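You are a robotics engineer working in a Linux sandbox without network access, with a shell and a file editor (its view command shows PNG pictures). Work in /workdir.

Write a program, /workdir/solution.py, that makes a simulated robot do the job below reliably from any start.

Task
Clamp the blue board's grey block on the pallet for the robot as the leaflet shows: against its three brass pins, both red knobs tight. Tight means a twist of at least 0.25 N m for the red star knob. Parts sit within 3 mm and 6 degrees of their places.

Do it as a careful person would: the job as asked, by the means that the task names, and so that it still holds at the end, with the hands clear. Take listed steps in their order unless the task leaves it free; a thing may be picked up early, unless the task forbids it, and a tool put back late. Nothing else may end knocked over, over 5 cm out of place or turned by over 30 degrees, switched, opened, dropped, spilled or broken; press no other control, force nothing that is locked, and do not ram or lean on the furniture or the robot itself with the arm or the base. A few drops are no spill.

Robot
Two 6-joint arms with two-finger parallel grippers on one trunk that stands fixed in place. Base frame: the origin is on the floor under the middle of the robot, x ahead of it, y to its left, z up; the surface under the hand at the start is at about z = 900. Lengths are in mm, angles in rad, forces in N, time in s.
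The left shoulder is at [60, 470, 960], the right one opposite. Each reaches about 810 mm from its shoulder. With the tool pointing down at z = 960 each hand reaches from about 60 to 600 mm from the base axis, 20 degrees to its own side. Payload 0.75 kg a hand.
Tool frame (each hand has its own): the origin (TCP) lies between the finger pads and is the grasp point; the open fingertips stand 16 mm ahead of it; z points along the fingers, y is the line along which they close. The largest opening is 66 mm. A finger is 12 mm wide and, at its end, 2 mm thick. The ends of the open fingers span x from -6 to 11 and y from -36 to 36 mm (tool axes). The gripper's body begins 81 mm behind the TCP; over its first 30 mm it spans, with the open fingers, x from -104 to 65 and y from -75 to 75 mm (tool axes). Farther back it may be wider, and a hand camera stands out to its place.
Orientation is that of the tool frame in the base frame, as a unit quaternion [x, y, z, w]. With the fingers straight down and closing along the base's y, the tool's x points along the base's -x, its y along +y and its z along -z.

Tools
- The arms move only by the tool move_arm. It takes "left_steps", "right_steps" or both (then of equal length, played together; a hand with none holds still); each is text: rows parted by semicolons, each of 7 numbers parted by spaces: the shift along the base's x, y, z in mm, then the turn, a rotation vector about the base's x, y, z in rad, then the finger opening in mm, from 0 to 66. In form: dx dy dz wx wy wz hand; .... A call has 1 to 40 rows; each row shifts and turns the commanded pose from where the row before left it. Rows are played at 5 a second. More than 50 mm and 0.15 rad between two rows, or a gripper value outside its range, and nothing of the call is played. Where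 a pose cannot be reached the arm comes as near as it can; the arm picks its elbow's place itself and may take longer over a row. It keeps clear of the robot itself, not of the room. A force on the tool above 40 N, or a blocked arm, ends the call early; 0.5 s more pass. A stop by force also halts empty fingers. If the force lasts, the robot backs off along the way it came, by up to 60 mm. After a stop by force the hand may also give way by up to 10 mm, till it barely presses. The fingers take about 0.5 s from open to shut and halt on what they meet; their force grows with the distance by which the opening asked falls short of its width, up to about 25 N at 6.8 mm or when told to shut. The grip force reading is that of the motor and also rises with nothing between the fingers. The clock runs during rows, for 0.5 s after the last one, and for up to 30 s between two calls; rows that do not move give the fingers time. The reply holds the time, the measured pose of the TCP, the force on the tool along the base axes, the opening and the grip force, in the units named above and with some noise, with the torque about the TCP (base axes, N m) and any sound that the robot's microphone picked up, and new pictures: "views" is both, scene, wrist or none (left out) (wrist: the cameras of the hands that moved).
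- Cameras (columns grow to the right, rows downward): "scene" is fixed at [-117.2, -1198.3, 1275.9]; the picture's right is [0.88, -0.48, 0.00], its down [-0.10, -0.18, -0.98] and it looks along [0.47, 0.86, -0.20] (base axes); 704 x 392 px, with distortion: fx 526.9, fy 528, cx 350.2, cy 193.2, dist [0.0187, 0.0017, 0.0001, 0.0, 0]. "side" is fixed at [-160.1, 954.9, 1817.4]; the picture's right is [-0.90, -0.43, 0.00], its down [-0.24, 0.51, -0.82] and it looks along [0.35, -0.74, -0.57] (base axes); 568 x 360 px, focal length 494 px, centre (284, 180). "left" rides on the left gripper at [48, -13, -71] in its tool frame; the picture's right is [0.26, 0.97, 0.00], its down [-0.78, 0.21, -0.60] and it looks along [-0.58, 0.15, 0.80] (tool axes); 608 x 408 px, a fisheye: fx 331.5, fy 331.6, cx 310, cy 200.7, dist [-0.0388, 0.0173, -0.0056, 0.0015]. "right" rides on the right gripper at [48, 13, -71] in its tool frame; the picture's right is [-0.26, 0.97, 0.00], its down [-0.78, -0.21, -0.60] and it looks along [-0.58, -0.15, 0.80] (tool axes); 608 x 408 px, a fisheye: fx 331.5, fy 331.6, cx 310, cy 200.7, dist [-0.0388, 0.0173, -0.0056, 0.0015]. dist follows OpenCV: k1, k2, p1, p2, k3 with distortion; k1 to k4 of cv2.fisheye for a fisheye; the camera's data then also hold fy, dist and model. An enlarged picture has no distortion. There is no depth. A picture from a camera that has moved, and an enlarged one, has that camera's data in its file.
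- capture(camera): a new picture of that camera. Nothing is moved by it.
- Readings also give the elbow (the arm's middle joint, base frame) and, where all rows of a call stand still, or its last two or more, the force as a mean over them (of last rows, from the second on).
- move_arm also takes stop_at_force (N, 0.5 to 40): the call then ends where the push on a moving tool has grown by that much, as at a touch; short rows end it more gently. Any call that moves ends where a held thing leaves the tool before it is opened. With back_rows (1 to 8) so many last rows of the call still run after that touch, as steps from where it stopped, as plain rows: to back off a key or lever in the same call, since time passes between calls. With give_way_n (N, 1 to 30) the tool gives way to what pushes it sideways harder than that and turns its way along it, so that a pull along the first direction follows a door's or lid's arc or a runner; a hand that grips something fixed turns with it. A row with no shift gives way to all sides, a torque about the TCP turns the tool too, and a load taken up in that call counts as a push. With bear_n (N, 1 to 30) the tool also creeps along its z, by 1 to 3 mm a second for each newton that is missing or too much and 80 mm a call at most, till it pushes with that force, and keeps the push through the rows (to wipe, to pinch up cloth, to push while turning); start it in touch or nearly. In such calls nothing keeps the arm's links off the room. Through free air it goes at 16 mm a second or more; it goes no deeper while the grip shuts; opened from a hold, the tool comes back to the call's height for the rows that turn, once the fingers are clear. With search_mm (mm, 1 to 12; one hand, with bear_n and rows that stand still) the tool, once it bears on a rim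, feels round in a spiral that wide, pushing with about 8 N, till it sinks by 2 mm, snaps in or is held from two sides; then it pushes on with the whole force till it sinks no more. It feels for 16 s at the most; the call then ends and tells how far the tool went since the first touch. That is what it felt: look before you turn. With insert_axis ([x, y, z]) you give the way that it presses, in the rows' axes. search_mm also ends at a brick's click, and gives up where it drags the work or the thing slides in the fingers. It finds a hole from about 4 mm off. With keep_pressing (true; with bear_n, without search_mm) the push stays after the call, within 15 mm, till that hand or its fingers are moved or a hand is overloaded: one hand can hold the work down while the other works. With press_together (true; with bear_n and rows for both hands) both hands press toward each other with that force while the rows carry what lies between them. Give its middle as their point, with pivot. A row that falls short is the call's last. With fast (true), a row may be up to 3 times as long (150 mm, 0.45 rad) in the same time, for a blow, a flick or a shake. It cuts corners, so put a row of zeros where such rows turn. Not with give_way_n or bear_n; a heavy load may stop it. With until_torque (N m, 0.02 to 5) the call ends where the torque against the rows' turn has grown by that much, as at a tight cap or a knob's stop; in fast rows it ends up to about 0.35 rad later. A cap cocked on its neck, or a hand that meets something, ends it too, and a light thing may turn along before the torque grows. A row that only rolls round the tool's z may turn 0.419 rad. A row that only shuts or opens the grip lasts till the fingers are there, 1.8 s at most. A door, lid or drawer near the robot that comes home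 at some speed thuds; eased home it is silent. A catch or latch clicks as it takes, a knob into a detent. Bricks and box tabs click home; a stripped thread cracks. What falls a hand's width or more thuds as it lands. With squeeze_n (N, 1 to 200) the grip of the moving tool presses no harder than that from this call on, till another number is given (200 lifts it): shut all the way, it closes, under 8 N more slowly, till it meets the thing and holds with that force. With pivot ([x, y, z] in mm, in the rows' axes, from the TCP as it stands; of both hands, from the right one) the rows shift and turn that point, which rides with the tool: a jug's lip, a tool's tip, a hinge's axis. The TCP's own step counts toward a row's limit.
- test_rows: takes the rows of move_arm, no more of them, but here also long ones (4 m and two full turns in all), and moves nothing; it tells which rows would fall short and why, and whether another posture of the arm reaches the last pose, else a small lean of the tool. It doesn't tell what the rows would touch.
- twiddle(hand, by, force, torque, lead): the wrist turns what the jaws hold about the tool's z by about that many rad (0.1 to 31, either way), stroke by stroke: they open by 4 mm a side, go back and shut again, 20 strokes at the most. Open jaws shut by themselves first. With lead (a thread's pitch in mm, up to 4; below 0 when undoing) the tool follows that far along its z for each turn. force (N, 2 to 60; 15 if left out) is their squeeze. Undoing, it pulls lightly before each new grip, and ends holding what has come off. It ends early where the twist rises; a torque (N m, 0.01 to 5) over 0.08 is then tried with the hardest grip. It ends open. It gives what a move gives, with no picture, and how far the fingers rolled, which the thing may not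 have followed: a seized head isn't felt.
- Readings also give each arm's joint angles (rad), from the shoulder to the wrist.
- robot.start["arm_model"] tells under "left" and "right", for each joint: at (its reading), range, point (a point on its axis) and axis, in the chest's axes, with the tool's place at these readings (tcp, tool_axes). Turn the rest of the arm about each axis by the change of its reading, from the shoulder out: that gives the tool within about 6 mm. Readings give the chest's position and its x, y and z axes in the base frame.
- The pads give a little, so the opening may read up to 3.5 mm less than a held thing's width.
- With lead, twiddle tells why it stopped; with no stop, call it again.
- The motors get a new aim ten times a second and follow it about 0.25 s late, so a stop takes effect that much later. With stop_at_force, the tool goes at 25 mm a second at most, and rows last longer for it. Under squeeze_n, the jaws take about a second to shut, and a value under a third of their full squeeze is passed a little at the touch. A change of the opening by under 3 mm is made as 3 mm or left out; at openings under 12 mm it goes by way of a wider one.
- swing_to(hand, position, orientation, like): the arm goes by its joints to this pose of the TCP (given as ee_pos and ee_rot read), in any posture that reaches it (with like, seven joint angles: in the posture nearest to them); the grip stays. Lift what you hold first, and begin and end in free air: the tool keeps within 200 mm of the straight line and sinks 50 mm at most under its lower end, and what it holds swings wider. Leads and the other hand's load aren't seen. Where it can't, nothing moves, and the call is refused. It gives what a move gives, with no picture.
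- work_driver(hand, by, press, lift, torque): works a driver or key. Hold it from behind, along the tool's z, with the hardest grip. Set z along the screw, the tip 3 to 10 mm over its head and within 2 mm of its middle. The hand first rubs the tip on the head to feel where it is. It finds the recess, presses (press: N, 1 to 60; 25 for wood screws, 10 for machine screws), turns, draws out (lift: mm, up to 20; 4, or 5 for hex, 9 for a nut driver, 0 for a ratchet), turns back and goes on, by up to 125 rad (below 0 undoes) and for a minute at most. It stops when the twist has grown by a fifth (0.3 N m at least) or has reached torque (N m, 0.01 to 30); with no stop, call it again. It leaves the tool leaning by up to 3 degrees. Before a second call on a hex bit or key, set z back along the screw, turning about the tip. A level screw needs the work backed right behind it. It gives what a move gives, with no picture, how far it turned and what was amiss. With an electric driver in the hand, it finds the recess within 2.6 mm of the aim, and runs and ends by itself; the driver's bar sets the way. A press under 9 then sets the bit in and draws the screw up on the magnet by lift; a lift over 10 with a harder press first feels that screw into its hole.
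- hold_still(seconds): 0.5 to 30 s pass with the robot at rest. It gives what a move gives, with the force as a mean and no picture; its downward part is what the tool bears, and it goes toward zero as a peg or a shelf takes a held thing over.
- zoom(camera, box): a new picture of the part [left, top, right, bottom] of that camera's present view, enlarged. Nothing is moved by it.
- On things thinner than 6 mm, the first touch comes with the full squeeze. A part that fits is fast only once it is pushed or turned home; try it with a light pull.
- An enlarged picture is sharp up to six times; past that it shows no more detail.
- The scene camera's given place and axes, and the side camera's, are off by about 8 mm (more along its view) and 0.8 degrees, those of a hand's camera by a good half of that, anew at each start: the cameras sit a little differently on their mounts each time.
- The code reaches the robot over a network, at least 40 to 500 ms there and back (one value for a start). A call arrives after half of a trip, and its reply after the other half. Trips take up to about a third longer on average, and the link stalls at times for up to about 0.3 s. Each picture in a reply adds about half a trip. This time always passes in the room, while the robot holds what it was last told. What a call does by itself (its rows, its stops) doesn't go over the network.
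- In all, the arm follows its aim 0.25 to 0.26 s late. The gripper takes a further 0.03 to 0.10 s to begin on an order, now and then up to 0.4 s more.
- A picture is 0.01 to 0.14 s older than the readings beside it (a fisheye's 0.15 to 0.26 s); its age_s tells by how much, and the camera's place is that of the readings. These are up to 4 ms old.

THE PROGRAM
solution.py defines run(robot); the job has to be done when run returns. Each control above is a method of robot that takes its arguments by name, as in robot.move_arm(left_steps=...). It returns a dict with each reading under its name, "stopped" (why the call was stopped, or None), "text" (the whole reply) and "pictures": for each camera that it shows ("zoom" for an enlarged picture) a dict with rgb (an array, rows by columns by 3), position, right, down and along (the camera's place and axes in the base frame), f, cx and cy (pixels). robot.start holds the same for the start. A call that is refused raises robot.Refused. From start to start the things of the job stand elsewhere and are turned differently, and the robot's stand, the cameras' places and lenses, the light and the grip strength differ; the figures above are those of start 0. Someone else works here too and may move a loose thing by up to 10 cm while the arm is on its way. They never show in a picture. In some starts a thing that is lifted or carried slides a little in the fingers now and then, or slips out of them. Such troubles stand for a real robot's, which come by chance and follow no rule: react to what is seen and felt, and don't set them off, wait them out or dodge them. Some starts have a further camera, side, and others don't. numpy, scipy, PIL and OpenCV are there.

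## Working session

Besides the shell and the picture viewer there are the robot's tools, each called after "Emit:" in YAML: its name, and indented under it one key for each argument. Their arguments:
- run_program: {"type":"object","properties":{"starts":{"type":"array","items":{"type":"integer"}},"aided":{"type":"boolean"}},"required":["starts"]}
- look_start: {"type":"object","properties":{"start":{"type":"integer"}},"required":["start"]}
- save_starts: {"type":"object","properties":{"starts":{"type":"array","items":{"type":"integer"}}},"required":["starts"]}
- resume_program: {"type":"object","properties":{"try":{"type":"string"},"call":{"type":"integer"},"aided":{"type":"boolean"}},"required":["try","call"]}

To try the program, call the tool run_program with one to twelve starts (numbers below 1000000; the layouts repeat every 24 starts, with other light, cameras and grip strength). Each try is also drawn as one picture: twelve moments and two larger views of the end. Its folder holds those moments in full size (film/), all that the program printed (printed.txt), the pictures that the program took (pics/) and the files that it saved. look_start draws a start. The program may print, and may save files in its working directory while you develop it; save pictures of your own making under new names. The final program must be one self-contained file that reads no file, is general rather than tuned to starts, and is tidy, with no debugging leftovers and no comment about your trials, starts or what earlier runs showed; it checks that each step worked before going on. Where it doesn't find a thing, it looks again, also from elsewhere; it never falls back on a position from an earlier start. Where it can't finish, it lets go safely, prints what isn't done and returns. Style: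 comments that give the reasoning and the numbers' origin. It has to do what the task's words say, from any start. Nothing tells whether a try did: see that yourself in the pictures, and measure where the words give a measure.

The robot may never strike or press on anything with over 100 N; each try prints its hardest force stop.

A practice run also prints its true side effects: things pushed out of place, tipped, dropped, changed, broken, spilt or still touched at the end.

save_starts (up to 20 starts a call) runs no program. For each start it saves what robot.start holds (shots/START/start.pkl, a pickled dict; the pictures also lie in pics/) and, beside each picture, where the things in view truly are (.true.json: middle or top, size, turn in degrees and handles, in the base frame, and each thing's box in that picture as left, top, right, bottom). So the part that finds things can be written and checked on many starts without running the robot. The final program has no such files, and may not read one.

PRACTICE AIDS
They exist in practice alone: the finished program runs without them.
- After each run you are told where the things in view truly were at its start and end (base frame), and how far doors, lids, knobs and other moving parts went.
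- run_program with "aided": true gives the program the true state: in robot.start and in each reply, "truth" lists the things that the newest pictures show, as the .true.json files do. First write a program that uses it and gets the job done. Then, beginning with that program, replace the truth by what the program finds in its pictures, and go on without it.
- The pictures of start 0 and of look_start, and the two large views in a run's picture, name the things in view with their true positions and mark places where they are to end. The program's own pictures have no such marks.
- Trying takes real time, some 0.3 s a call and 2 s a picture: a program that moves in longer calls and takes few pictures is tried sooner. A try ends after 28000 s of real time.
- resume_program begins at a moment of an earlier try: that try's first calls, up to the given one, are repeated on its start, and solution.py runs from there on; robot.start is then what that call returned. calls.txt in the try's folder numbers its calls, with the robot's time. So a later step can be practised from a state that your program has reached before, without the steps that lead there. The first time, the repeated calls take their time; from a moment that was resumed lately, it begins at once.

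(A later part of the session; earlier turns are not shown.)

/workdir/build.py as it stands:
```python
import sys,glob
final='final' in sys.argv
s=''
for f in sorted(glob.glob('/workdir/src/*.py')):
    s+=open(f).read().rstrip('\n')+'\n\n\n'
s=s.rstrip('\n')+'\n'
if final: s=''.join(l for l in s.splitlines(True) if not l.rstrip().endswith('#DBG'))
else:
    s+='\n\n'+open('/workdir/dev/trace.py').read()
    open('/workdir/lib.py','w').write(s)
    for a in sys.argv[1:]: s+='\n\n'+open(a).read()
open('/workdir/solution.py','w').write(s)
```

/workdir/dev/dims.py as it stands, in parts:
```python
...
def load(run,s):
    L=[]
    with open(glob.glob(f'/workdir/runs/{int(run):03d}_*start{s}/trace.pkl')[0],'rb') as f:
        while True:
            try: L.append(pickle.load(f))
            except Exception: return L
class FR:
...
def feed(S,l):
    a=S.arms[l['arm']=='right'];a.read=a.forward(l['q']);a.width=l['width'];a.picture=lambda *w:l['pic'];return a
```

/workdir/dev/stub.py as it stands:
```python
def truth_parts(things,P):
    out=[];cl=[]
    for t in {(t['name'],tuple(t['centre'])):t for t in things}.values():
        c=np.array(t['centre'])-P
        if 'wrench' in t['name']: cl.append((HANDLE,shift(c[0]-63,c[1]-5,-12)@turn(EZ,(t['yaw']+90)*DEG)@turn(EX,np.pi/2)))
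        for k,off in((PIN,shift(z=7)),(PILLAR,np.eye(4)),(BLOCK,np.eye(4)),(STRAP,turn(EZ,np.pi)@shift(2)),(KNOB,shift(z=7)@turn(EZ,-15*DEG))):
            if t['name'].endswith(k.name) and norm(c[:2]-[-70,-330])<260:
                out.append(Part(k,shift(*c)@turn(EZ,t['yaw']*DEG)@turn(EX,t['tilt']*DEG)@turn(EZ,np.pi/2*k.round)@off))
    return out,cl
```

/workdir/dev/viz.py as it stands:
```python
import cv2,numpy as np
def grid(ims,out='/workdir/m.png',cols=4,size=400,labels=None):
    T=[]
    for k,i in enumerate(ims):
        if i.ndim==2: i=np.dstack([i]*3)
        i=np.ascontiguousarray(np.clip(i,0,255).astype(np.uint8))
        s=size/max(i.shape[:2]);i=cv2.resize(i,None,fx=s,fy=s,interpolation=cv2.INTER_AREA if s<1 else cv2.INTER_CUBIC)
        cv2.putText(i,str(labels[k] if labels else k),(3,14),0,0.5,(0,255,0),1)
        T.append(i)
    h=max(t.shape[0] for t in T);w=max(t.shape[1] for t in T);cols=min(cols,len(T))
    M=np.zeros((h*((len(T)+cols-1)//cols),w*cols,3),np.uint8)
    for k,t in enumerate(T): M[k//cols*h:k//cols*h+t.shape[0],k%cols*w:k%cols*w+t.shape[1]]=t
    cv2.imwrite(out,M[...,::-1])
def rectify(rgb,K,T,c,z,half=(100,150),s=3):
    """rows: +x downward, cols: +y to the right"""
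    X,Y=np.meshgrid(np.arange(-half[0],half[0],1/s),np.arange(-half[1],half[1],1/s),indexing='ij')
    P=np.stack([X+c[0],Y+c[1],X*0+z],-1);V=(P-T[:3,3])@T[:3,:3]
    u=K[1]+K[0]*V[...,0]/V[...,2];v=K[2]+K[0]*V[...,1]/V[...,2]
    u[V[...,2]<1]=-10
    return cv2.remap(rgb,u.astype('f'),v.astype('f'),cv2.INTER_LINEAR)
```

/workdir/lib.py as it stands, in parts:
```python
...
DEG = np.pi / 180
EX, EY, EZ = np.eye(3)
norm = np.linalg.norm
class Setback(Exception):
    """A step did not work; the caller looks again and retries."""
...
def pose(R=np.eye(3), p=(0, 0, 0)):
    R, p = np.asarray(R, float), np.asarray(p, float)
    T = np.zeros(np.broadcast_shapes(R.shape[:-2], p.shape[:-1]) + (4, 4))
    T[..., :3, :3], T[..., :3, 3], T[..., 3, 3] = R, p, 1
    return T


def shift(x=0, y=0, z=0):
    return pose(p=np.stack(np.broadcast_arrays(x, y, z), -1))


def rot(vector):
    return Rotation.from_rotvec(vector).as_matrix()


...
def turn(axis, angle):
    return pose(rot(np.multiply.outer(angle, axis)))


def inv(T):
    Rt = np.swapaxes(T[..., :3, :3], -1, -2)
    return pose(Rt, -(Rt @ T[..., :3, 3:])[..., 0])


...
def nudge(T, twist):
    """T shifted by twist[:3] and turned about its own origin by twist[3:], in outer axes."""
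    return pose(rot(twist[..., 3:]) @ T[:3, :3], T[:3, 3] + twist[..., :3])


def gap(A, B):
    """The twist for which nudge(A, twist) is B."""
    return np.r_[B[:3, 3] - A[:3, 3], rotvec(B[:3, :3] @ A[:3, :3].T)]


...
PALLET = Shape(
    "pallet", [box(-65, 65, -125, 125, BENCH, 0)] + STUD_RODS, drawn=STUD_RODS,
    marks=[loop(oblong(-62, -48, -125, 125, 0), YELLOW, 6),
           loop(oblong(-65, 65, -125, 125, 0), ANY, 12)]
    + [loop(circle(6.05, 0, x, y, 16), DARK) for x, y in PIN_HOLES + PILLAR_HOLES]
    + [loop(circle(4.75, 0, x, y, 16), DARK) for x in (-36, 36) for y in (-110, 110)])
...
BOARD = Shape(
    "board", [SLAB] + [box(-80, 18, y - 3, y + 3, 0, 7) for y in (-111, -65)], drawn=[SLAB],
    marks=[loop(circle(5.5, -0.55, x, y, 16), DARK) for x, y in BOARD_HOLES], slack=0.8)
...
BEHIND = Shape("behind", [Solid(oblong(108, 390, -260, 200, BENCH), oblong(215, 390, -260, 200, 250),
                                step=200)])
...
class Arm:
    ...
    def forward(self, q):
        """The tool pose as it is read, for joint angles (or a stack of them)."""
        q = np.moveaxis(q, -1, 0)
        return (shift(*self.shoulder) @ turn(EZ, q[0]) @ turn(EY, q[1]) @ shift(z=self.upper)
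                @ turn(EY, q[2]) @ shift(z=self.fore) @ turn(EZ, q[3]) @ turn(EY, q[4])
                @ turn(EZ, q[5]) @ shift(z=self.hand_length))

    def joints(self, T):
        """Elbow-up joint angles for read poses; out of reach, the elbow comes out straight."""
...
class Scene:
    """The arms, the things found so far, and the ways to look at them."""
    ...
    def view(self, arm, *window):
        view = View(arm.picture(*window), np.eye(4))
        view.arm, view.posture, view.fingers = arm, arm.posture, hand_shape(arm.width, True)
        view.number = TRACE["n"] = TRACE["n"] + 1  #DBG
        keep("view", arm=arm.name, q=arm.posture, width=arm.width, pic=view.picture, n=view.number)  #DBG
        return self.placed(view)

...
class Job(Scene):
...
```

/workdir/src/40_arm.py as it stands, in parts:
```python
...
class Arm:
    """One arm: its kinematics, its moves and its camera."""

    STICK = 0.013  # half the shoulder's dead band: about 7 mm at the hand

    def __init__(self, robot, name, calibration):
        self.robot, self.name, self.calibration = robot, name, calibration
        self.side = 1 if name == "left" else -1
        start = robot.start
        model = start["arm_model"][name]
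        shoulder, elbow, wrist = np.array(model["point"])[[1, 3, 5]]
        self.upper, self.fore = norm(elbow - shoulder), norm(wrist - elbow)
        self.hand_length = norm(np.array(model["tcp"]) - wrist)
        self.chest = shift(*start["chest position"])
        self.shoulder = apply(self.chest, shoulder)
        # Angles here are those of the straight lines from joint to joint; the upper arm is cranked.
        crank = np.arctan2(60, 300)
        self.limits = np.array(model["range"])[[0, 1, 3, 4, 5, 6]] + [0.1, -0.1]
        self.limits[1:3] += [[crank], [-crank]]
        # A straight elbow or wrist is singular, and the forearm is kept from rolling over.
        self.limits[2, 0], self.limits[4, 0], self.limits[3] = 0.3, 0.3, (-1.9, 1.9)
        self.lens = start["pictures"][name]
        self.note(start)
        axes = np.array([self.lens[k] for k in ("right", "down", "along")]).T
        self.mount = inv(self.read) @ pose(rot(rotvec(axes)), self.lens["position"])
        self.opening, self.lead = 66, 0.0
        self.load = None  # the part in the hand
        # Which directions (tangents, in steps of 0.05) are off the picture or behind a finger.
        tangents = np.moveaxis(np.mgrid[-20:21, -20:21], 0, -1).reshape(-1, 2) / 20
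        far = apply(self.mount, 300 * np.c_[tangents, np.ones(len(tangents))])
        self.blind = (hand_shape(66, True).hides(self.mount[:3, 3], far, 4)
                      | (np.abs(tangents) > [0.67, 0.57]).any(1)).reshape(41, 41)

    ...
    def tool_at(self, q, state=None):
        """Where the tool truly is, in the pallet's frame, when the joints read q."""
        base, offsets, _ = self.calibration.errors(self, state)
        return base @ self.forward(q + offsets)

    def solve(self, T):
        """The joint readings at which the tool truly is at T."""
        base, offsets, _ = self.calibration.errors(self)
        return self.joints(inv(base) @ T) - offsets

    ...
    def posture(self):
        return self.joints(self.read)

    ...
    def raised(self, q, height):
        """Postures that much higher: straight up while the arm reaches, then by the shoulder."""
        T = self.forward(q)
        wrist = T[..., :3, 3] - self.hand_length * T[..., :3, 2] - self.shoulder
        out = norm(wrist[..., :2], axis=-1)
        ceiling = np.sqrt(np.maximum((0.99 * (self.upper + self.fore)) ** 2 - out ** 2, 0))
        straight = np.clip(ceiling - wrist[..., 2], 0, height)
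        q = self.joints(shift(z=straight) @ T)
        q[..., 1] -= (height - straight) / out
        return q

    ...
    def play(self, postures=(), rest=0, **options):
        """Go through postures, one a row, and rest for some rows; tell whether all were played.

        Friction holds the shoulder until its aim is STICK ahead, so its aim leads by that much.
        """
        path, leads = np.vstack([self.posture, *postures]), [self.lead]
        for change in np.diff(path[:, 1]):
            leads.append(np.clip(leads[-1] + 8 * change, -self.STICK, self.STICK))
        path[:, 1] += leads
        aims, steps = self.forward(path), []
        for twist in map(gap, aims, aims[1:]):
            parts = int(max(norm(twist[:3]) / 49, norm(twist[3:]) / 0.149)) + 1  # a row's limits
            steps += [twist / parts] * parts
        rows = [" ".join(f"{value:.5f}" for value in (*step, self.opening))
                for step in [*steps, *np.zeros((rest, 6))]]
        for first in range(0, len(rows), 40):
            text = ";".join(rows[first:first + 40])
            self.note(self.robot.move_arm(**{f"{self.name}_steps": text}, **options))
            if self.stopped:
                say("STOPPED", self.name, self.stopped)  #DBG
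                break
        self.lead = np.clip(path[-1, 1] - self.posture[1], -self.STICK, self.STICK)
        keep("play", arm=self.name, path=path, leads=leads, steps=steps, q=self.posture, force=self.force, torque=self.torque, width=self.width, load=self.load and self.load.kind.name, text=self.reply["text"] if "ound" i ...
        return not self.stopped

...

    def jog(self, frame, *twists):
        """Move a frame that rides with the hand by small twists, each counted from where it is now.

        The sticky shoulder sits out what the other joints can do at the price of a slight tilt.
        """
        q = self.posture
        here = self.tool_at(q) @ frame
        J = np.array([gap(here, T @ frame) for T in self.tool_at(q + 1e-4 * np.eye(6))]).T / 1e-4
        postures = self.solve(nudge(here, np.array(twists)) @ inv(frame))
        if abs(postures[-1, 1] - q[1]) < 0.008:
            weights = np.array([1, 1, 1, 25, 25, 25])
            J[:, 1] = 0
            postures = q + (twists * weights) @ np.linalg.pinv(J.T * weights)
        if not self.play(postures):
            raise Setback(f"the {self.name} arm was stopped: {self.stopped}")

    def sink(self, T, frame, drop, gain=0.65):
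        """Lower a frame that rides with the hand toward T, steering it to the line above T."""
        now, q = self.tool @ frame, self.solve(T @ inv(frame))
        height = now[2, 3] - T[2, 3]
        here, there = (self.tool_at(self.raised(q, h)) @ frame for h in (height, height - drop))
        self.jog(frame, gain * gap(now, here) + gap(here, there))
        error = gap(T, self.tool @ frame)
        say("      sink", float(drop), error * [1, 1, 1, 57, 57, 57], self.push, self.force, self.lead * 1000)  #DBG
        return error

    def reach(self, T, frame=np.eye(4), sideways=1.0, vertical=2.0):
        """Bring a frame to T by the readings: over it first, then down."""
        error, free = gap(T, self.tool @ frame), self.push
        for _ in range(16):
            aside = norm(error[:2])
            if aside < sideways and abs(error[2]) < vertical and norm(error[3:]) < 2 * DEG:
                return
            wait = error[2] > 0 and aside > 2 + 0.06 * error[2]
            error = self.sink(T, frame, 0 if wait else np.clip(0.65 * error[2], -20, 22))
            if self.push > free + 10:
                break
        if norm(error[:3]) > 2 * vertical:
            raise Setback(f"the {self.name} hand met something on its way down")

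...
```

```bash
cd /workdir && cat > a13.py <<'EOF'
from dev.dims import *
L=load(sys.argv[1],sys.argv[2]);S=Scene(FR(L[0]['start']));a=S.arms[sys.argv[3]=='r'];aim=a.read
for l in L:
    if l['tag']=='play' and l['arm']==a.name:
        m=9
        for st in l['steps']: aim=nudge(aim,st);m=min(m,a.joints(aim)[2])
        if float(sys.argv[4])<=l['t']<=float(sys.argv[5]): print(l['t'],len(l['steps']),l['q'],'lag',((l['q']-a.joints(aim))[1:3]*1e3).round(),gap(aim,a.forward(l['q']))[:3].round(),'minb %.2f'%m,'lead',round(l['leads'][-1]*1e3))
EOF
python3 a13.py 12 5 l 0 99; python3 a13.py 12 1 l 95 116
```

```text
5.1 14 [ 0.02 -0.18  1.4  -0.02  1.93  0.01] lag [  3. -11.] [-2.  0.  2.] minb 0.68 lead -3
69.5 14 [-0.42  0.59  0.85  0.11  1.85  1.13] lag [ 14. -29.] [-3.  1.  2.] minb 0.87 lead 13
74.0 8 [-0.55 -0.33  1.65  0.1   1.4   1.02] lag [ 19. -35.] [0. 2. 4.] minb 0.96 lead -13
78.7 12 [-1.04  0.75  0.61  0.43  1.66  1.24] lag [ 24. -48.] [-1.  2. -0.] minb 0.65 lead 13
83.3 11 [-0.63  0.78  0.57 -0.25  1.31  2.67] lag [ 24. -45.] [-1.  3. -3.] minb 0.62 lead 13
87.1 9 [-0.14  0.76  0.49 -0.57  1.69  2.83] lag [ 27. -54.] [-1.  1. -1.] minb 0.55 lead 13
93.4 23 [-0.49  0.96  0.02 -0.01  1.51  0.09] lag [  85. -288.] [-10.  10.  32.] minb 0.00 lead -13
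94.1 1 [-0.5   0.9   0.13 -0.    1.4   0.03] lag [  58. -244.] [-8. 10. 38.] minb 0.38 lead -13
94.9 1 [-0.5   0.98  0.03 -0.    1.48  0.03] lag [ 180. -400.] [-2.  8.  7.] minb 0.43 lead -13
95.8 1 [-0.5   1.    0.   -0.    1.48  0.03] lag [ 223. -488.] [0. 8. 8.] minb 0.49 lead -13
96.5 1 [-0.5   0.96  0.09 -0.    1.44  0.03] lag [ 193. -502.] [-3. 11. 30.] minb 0.59 lead -13
97.3 1 [-0.5   0.98  0.06 -0.    1.45  0.01] lag [ 216. -617.] [-5. 12. 51.] minb 0.68 lead -13
98.0 1 [-0.5   0.98  0.08  0.    1.44  0.01] lag [ 218. -676.] [-5. 13. 67.] minb 0.76 lead -13
98.8 1 [-0.5   0.99  0.06  0.    1.45  0.01] lag [ 242. -788.] [-5. 13. 84.] minb 0.85 lead -13
95.3 4 [-0.5   0.77  0.6  -0.01  1.09  0.01] lag [-10.  16.] [-2.  2. -1.] minb 0.58 lead 13
98.0 6 [-0.5   0.75  0.49  0.01  1.35 -0.  ] lag [19.  3.] [  3.  -0. -13.] minb 0.22 lead -13
98.8 1 [-0.5   0.71  0.63  0.    1.26 -0.  ] lag [18.  4.] [  1.   1. -13.] minb 0.62 lead -13
99.6 1 [-0.5   0.71  0.68 -0.    1.22 -0.  ] lag [ 29. -15.] [  2.   1. -14.] minb 0.70 lead -13
100.4 1 [-0.5   0.69  0.73  0.    1.18  0.  ] lag [22. -4.] [  1.   1. -14.] minb 0.73 lead -13
101.2 1 [-0.5   0.69  0.73 -0.    1.17  0.01] lag [22. -5.] [  1.   1. -13.] minb 0.74 lead -6
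102.0 1 [-0.5   0.69  0.73 -0.    1.17  0.01] lag [ 24. -10.] [  2.   1. -12.] minb 0.74 lead -6
102.9 1 [-0.5   0.69  0.75 -0.    1.16 -0.  ] lag [20.  3.] [  1.   2. -14.] minb 0.75 lead -7
103.7 1 [-0.5   0.69  0.76  0.    1.15 -0.  ] lag [22. -1.] [  2.   2. -14.] minb 0.76 lead -4
104.5 1 [-0.5   0.69  0.77 -0.    1.14  0.  ] lag [19.  2.] [  2.   2. -13.] minb 0.77 lead -5
105.3 1 [-0.5   0.69  0.78  0.    1.13  0.  ] lag [18.  9.] [  2.   3. -14.] minb 0.78 lead -3
106.2 1 [-0.5   0.69  0.79 -0.01  1.13  0.01] lag [18.  2.] [  1.   2. -12.] minb 0.78 lead -1
107.0 1 [-0.5   0.69  0.8  -0.    1.11  0.  ] lag [17.  8.] [  2.   3. -14.] minb 0.79 lead 0
107.9 1 [-0.5   0.69  0.8  -0.    1.11  0.  ] lag [18. -1.] [  2.   3. -11.] minb 0.80 lead 0
109.5 4 [-0.5   0.69  0.7  -0.    1.2   0.  ] lag [-9. 16.] [-1.  4. -1.] minb 0.68 lead 13
112.1 5 [-0.5   0.48  0.85  0.    1.51 -0.01] lag [ 19. -10.] [ 2.  0. -7.] minb 0.71 lead -13
112.9 1 [-0.5   0.46  0.95  0.    1.44 -0.01] lag [ 19. -10.] [ 1.  0. -6.] minb 0.96 lead -13
113.7 1 [-0.5   0.46  1.01  0.    1.39 -0.01] lag [ 22. -17.] [ 1.  0. -6.] minb 1.03 lead -13
114.5 1 [-0.5   0.45  1.03  0.    1.37 -0.01] lag [ 19. -14.] [ 1.  0. -5.] minb 1.05 lead -13
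115.3 1 [-0.5   0.45  1.05  0.    1.35 -0.01] lag [14. -4.] [-0.  1. -6.] minb 1.06 lead -9
```

```bash
cd /workdir && grep POSE runs/012_start5/log.txt; python3 - <<'EOF'
s=open('src/40_arm.py').read()
s=s.replace("""        self.lead = np.clip(path[-1, 1] - self.posture[1], -self.STICK, self.STICK)
""","""        # The lead that is left shows best in the slope of the line from shoulder to wrist.
        self.lead = np.clip((path[-1] - self.posture)[1:3] @ [1, 0.5], -self.STICK, self.STICK)
""")
s=s.replace("STICK = 0.013","STICK = 0.012")
s=s.replace("= 0.3, 0.3, (-1.9, 1.9)","= 0.36, 0.3, (-1.9, 1.9)").replace("(0.99 * (self.upper","(0.98 * (self.upper")
open('src/40_arm.py','w').write(s)
EOF
cat > a14.py <<'EOF'
import re,sys,glob,numpy as np
np.set_printoptions(linewidth=220,suppress=True,precision=1)
for f in sorted(glob.glob('runs/012_*/log.txt')):
    t=open(f).read();o=[]
    for b in t.split('POSE')[1:]:
        if 'reached' not in b: continue
        bend=float(re.findall(r'-?[\d.]+',b)[2]);a,c=b.split('reached')
        E=np.array([[float(x) for x in m.split()] for m in re.findall(r'sink [-\d.]+ \[([^\]]*)\]',c)])
        o.append(f"b{bend} n{a.count('sink')} xy{np.linalg.norm(E[:,:2],axis=1).max():.1f} dz{np.diff(E[:,2]).min():.1f} rose{float(re.findall(r'rose .([^]]*)',c)[0].split()[2])-E[-1,2]+20:.0f}")
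    print(f[14:16],*o,sep=' | ')
EOF
python3 a14.py
```

```text
  87.1 POSE [-0.5   0.77  0.67 -0.    1.03  0.  ]
1/ | b0.63 n16 xy1.4 dz-7.2 rose36 | b0.73 n5 xy1.1 dz-3.9 rose29 | b1.05 n6 xy1.2 dz-4.2 rose25
10 | b0.66 n6 xy2.3 dz-4.9 rose27 | b0.75 n4 xy2.1 dz-5.4 rose24 | b1.06 n8 xy1.9 dz-4.3 rose24
11 | b0.63 n4 xy1.6 dz-5.9 rose29 | b0.74 n4 xy2.0 dz-5.5 rose28 | b1.05 n6 xy2.3 dz-4.1 rose24
2/ | b0.65 n10 xy2.3 dz-6.3 rose22 | b0.75 n7 xy0.9 dz-5.3 rose29 | b1.06 n7 xy0.8 dz-4.1 rose27
3/ | b0.66 n6 xy1.6 dz-4.8 rose34 | b0.75 n4 xy2.3 dz-4.8 rose30 | b1.06 n5 xy0.6 dz-3.4 rose24
5/
6/ | b0.64 n10 xy1.1 dz-3.9 rose28 | b0.74 n8 xy1.9 dz-2.8 rose28 | b1.05 n5 xy1.1 dz-3.7 rose31
7/ | b0.63 n14 xy1.7 dz-6.4 rose24 | b0.73 n6 xy0.9 dz-3.8 rose28 | b1.05 n4 xy0.9 dz-4.5 rose22
8/ | b0.65 n6 xy2.4 dz-4.0 rose41 | b0.74 n6 xy3.1 dz-4.3 rose23 | b1.06 n14 xy0.8 dz-4.9 rose29
9/ | b0.67 n12 xy1.7 dz-7.1 rose30 | b0.77 n4 xy1.3 dz-5.5 rose32 | b1.07 n8 xy1.5 dz-4.5 rose23
```

```bash
cd /workdir && python3 - <<'EOF'
from dev.dims import *
L=load(12,5)
l=[l for l in L if l['tag']=='play' and abs(l['t']-93.4)<.1][0]
print(l['path'][:,1:3].T)
EOF
grep -A14 POSE runs/012_start8/log.txt | sed -n 17,31p | cut -c1-120|sed 's/  */ /g'; python3 a13.py 12 8 l 112 121
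```

```text
[[0.76 0.74 0.74 0.73 0.73 0.73 0.72 0.72 0.72 0.73 0.75 0.75 0.77 0.79 0.81 0.84 0.86 0.86 0.84 0.83 0.83 0.83 0.88 0.82]
 [0.49 0.5  0.51 0.53 0.53 0.54 0.55 0.55 0.56 0.56 0.56 0.56 0.52 0.47 0.42 0.34 0.29 0.28 0.28 0.28 0.28 0.28 0.31 0.44]]
 97.6 POSE [-0.5 0.69 0.74 -0. 1.16 0. ]
 100.5 at [ 3.83 -0.23 44.62 0. -0.02 -0.01]
 101.4 sink 22.00 [-0.91 1.18 23.88 0.06 0.12 -0.1 ] -2.88 [ 7.6 -4.5 2.5] -8.18
 102.4 sink 15.52 [0.69 0.32 9.8 0.04 0.13 0.02] -2.95 [ 8. -4.3 2.3] -13.00
 103.4 sink 6.37 [-0.82 0.87 3.41 0.06 0.09 -0.09] -2.79 [ 7.3 -3.9 1.9] -7.85
 104.4 sink 2.22 [-0.68 0.8 1.21 0.06 0.09 -0.06] -2.32 [ 7.7 -3.4 2.4] -7.00
 105.4 sink 0.79 [-0.99 0.58 0.15 -0.18 -0.32 0.11] -3.02 [ 7.5 -4.2 1.8] 2.12
 106.3 sink 0.10 [-0.54 0.13 0.25 -0.33 -0.67 -0.09] -3.16 [ 7.4 -4.2 1.6] 4.71
 106.3 reached
 107.3 sink 2.50 [-0.48 0.29 17.42 -0.38 -0.75 0.09] -3.72 [ 7. -4.2 0.8] 8.11
 108.3 sink 2.50 [-1.19 0.56 15.76 -0.13 -0.62 -0.33] -1.11 [ 4.7 -2.4 1.8] 13.00
 109.3 sink 2.50 [-3.12 -0.29 15.22 -0.17 -0.23 -0.27] 0.24 [-2.1 1.2 -1.1] 13.00
 110.3 sink 2.50 [-2.61 -0.65 19.22 -0.01 -0.16 -0.45] 1.12 [-4.7 2.3 -1.8] 13.00
 111.2 sink 2.50 [-0.18 -1.81 19.75 -0.44 -0.91 -0.32] 0.80 [ 1.9 -1. 2. ] 13.00
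 112.2 sink 2.50 [-0.15 -1.78 15.45 -0.29 -0.71 -0.27] 0.27 [ 2.3 -1.6 1.8] 11.72
112.2 1 [-0.5   0.68  0.78 -0.    1.12  0.01] lag [1. 5.] [-2. -1. -3.] minb 0.78 lead 13
113.2 1 [-0.5   0.68  0.79  0.    1.12  0.  ] lag [0. 3.] [-1. -1. -2.] minb 0.78 lead 12
115.0 4 [-0.5   0.7   0.68  0.    1.22  0.01] lag [-6. 20.] [-3.  1. -5.] minb 0.66 lead 13
117.8 5 [-0.5   0.48  0.84 -0.    1.51 -0.01] lag [ 31. -24.] [ 3. -4. -8.] minb 0.69 lead -13
118.8 1 [-0.5   0.46  0.95  0.    1.44 -0.01] lag [25. -9.] [ 2. -2. -9.] minb 0.96 lead -13
119.8 1 [-0.5   0.45  1.01  0.    1.4  -0.01] lag [19. -8.] [ 0.  0. -7.] minb 1.02 lead -8
120.8 1 [-0.5   0.45  1.03  0.    1.37 -0.01] lag [13.  8.] [ 0.  1. -9.] minb 1.02 lead -1
```

```bash
cd /workdir && cat > a15.py <<'EOF'
from dev.dims import *
from scipy.optimize import least_squares
for s in (1,3,7,8,10,11):
    L=load(12,s);S=Scene(FR(L[0]['start']))
    for a in S.arms[:1]:
        aim=a.read;A=[];Q=[];D=[]
        for l in L:
            if l['tag']=='play' and l['arm']==a.name:
                for st in l['steps']: aim=nudge(aim,st)
                if len(l['steps'])>3: A.append(aim);Q.append(l['q']);D.append(l['leads'][-1])
        A,Q,D=map(np.array,(A,Q,D))
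        def lag(x):
            l=Q-a.joints(shift(*x[:3])@A@pose(rot(x[3:])));l[:,1]+=l[:,2]/2+D;return l
        f=lambda x:np.r_[(lag(x)-lag(x).mean(0)).ravel()*200,x/[5,5,5,.02,.02,.02]]
        x=least_squares(f,np.zeros(6),x_scale=[1,1,1,.01,.01,.01]).x
        print(s,a.read[:3,3].round(),(gap(turn(EY,np.pi),a.read)[3:]*1e3).round(),'off',(x*[1,1,1,1e3,1e3,1e3]).round(),'mean',(lag(x).mean(0)*1e3).round(),'sd',(lag(x).std(0)*1e3).round(),'sd0',(lag(x*0).std(0)*1e3).round())
L=load(12,8);S=Scene(FR(L[0]['start']));a=S.arms[0]
for l in L:
    if l['tag']=='play' and 104<l['t']<114: print(l['t'],'cmd',(np.diff(l['path'],axis=0)[0]*1e3).round(),'did',((l['q']-l['path'][0]+np.eye(6)[1]*l['leads'][0])*1e3).round())
EOF
python3 a15.py
```

```text
1 [ 285.   42. 1118.] [12.  8. -6.] off [ -1.   3.  12.  21. -10.   0.] mean [ -0.  28.  31.   2. -15.  -2.] sd [2. 6. 8. 3. 6. 4.] sd0 [ 7.  6. 22. 14. 23. 10.]
3 [ 282.   60. 1118.] [14.  8. -4.] off [ 0.  2. 11. 22. -9.  0.] mean [ -1.  26.  39.   2. -16.   0.] sd [ 2.  8. 10.  2.  8.  6.] sd0 [ 8.  7. 26. 21. 19. 18.]
7 [ 287.  207. 1160.] [ 8. 10.  0.] off [ -2.   1.   8.  10. -12.  -0.] mean [ 1. 28. 15.  0. -7.  2.] sd [3. 8. 7. 5. 4. 4.] sd0 [ 3.  9. 23.  8. 22.  7.]
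8 [ 265.  114. 1118.] [12.  8. -4.] off [ 0.  2. 10. 18. -9.  0.] mean [ -6.  27.  27.   4. -12.  -7.] sd [ 3. 10. 11.  4.  6.  4.] sd0 [ 8.  8. 25. 12. 21. 11.]
10 [ 266.  114. 1118.] [14.  8. -4.] off [-2.  2.  7. 18. -8. -0.] mean [ 2. 20.  2. -1.  3.  1.] sd [ 4. 10.  7.  4.  4.  5.] sd0 [12. 10. 13. 24. 12. 19.]
11 [ 301.  470. 1157.] [ 0. 10.  0.] off [ -2.  -1.   4.  -1. -14.  -0.] mean [ 3. 26.  5. -0.  3.  1.] sd [1. 5. 5. 4. 4. 4.] sd0 [ 2.  6. 13.  6. 12.  4.]
104.4 cmd [ -1.   0.   8.   0. -10.  -1.] did [-0. -1.  9.  0. -8. -0.]
105.4 cmd [-1.  0.  4.  0. -6. -1.] did [ -1.  -9.  21.   1. -21.  -3.]
106.3 cmd [ 0.  0.  2. -0. -5.  1.] did [  0.  -3.   6.  -2. -10.   5.]
107.3 cmd [ 0.  0.  8. -1. -8.  2.] did [ -0.  -3.  16.   1. -14.  -2.]
108.3 cmd [ 0. 13. -9. -1. 10.  3.] did [ 0. -0.  5. -2.  1.  9.]
109.3 cmd [ 0.  8. -7. -0.  6. -3.] did [-2. -2.  3. -2.  4. -4.]
110.3 cmd [ 1.  9. -7.  1.  2.  0.] did [ -0.   7. -26.   1.  21.   1.]
111.2 cmd [  2.   0.  10.  -0. -15.  -0.] did [  0.  -0.   4.  -0. -19.  -1.]
112.2 cmd [ 2.  0.  7. -0. -2.  0.] did [-0.  1. 11.  1. -8. -1.]
113.2 cmd [ 2.  0.  7. -1. -2.  1.] did [ 1. -1.  5.  4. -1. -5.]
```

```bash
cd /workdir && python3 - <<'EOF'
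s=open('src/40_arm.py').read()
s=s.replace("""            leads.append(np.clip(leads[-1] + 8 * change, -self.STICK, self.STICK))
        path[:, 1] += leads
        aims, steps = self.forward(path), []
""","""            moves = abs(change) > 1e-9
            leads.append(moves * np.clip(leads[-1] + 8 * change, -self.STICK, self.STICK))
        path[:, 1] += leads
        aims, steps = self.forward(path - self.SAG), []
""")
s=s.replace("""about 7 mm at the hand
""","""about 7 mm at the hand
    SAG = np.array([0, 0.015, 0.02, 0, -0.008, 0])  # how far the joints hang behind their aims
""")
a=s.index('    def jog(self'); b=s.index('    def sink(self')
s=s[:a]+'''    def jog(self, frame, twists, tilt=2 * DEG):
        """Move a frame that rides with the hand by small twists, each counted from where it is now.

        The sticky shoulder sits out what the other joints can do at the price of that much tilt.
        """
        q, twists = self.posture, np.atleast_2d(twists)
        here = self.tool_at(q) @ frame
        J = np.array([gap(here, T @ frame) for T in self.tool_at(q + 1e-4 * np.eye(6))]) / 1e-4
        J[1], weights = 0, np.array([1, 1, 1, 25, 25, 25])
        changes = (twists * weights) @ np.linalg.pinv(J * weights)
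        if norm((changes @ J - twists)[-1, 3:]) > tilt:
            changes = self.solve(nudge(here, twists) @ inv(frame)) - q
        if not self.play(q + changes):
            raise Setback(f"the {self.name} arm was stopped: {self.stopped}")

'''+s[b:]
s=s.replace("def sink(self, T, frame, drop, gain=0.65):","def sink(self, T, frame, drop, gain=0.65, tilt=1.2 * DEG):").replace("+ gap(here, there))\n","+ gap(here, there), tilt)\n")
s=s.replace("np.clip(0.65 * error[2], -20, 22))","np.clip(0.65 * error[2], -20, 22), tilt=0.6 * DEG)")
open('src/40_arm.py','w').write(s)
EOF
cat >> dev/dims.py <<'EOF'
exec(open('/workdir/dev/stub.py').read())
PP={0:(460,20),1:(460,120),2:(510,170),3:(460,120),4:(460,220),5:(460,120),6:(460,320),7:(510,270),8:(460,220),9:(560,20),10:(510,270),11:(460,70)}
def surveyed(s,run=None):
    L=load(run or (9 if s in(0,4) else 12),s);S=Job(FR(L[0]['start']))
    S.fixtures={PALLET:lambda _:np.eye(4),BOARD:S.calibration.board};S.clutter=[(BEHIND,np.eye(4))]
    sv=[l for l in L if l['tag']=='survey']
    if sv: ns=sv[0]['n'];sv=sv[0]
    else:
        n=[l for l in L if l['tag']=='fit'][0]['n'];ns=range(n-9,n+1);sv=[l for l in L if l['tag']=='look' and l['n']==n+1][0]
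    S.calibration.state,S.calibration.cov=sv['state'],sv['cov'];V=[]
    for l in L:
        if l['tag']=='view' and l['n'] in ns: V.append(S.view(feed(S,l)));V[-1].number=l['n']
    tr=[]
    if s%24<12:
        th=[t for f in glob.glob(f'/workdir/shots/{s%24}/pics/*.true.json') for t in json.load(open(f))['things']]
        tr=truth_parts(th,np.r_[PP[s%24],924])[0]
    return S,V,tr
EOF
python3 build.py; python3 - <<'EOF'
from dev.dims import *
S,V,tr=surveyed(10);print(V[0].rgb.shape,V[0].f)
grid([v.rgb for v in V],cols=5,size=390)
EOF
```

```text
(608, 608, 3) 392.0
```

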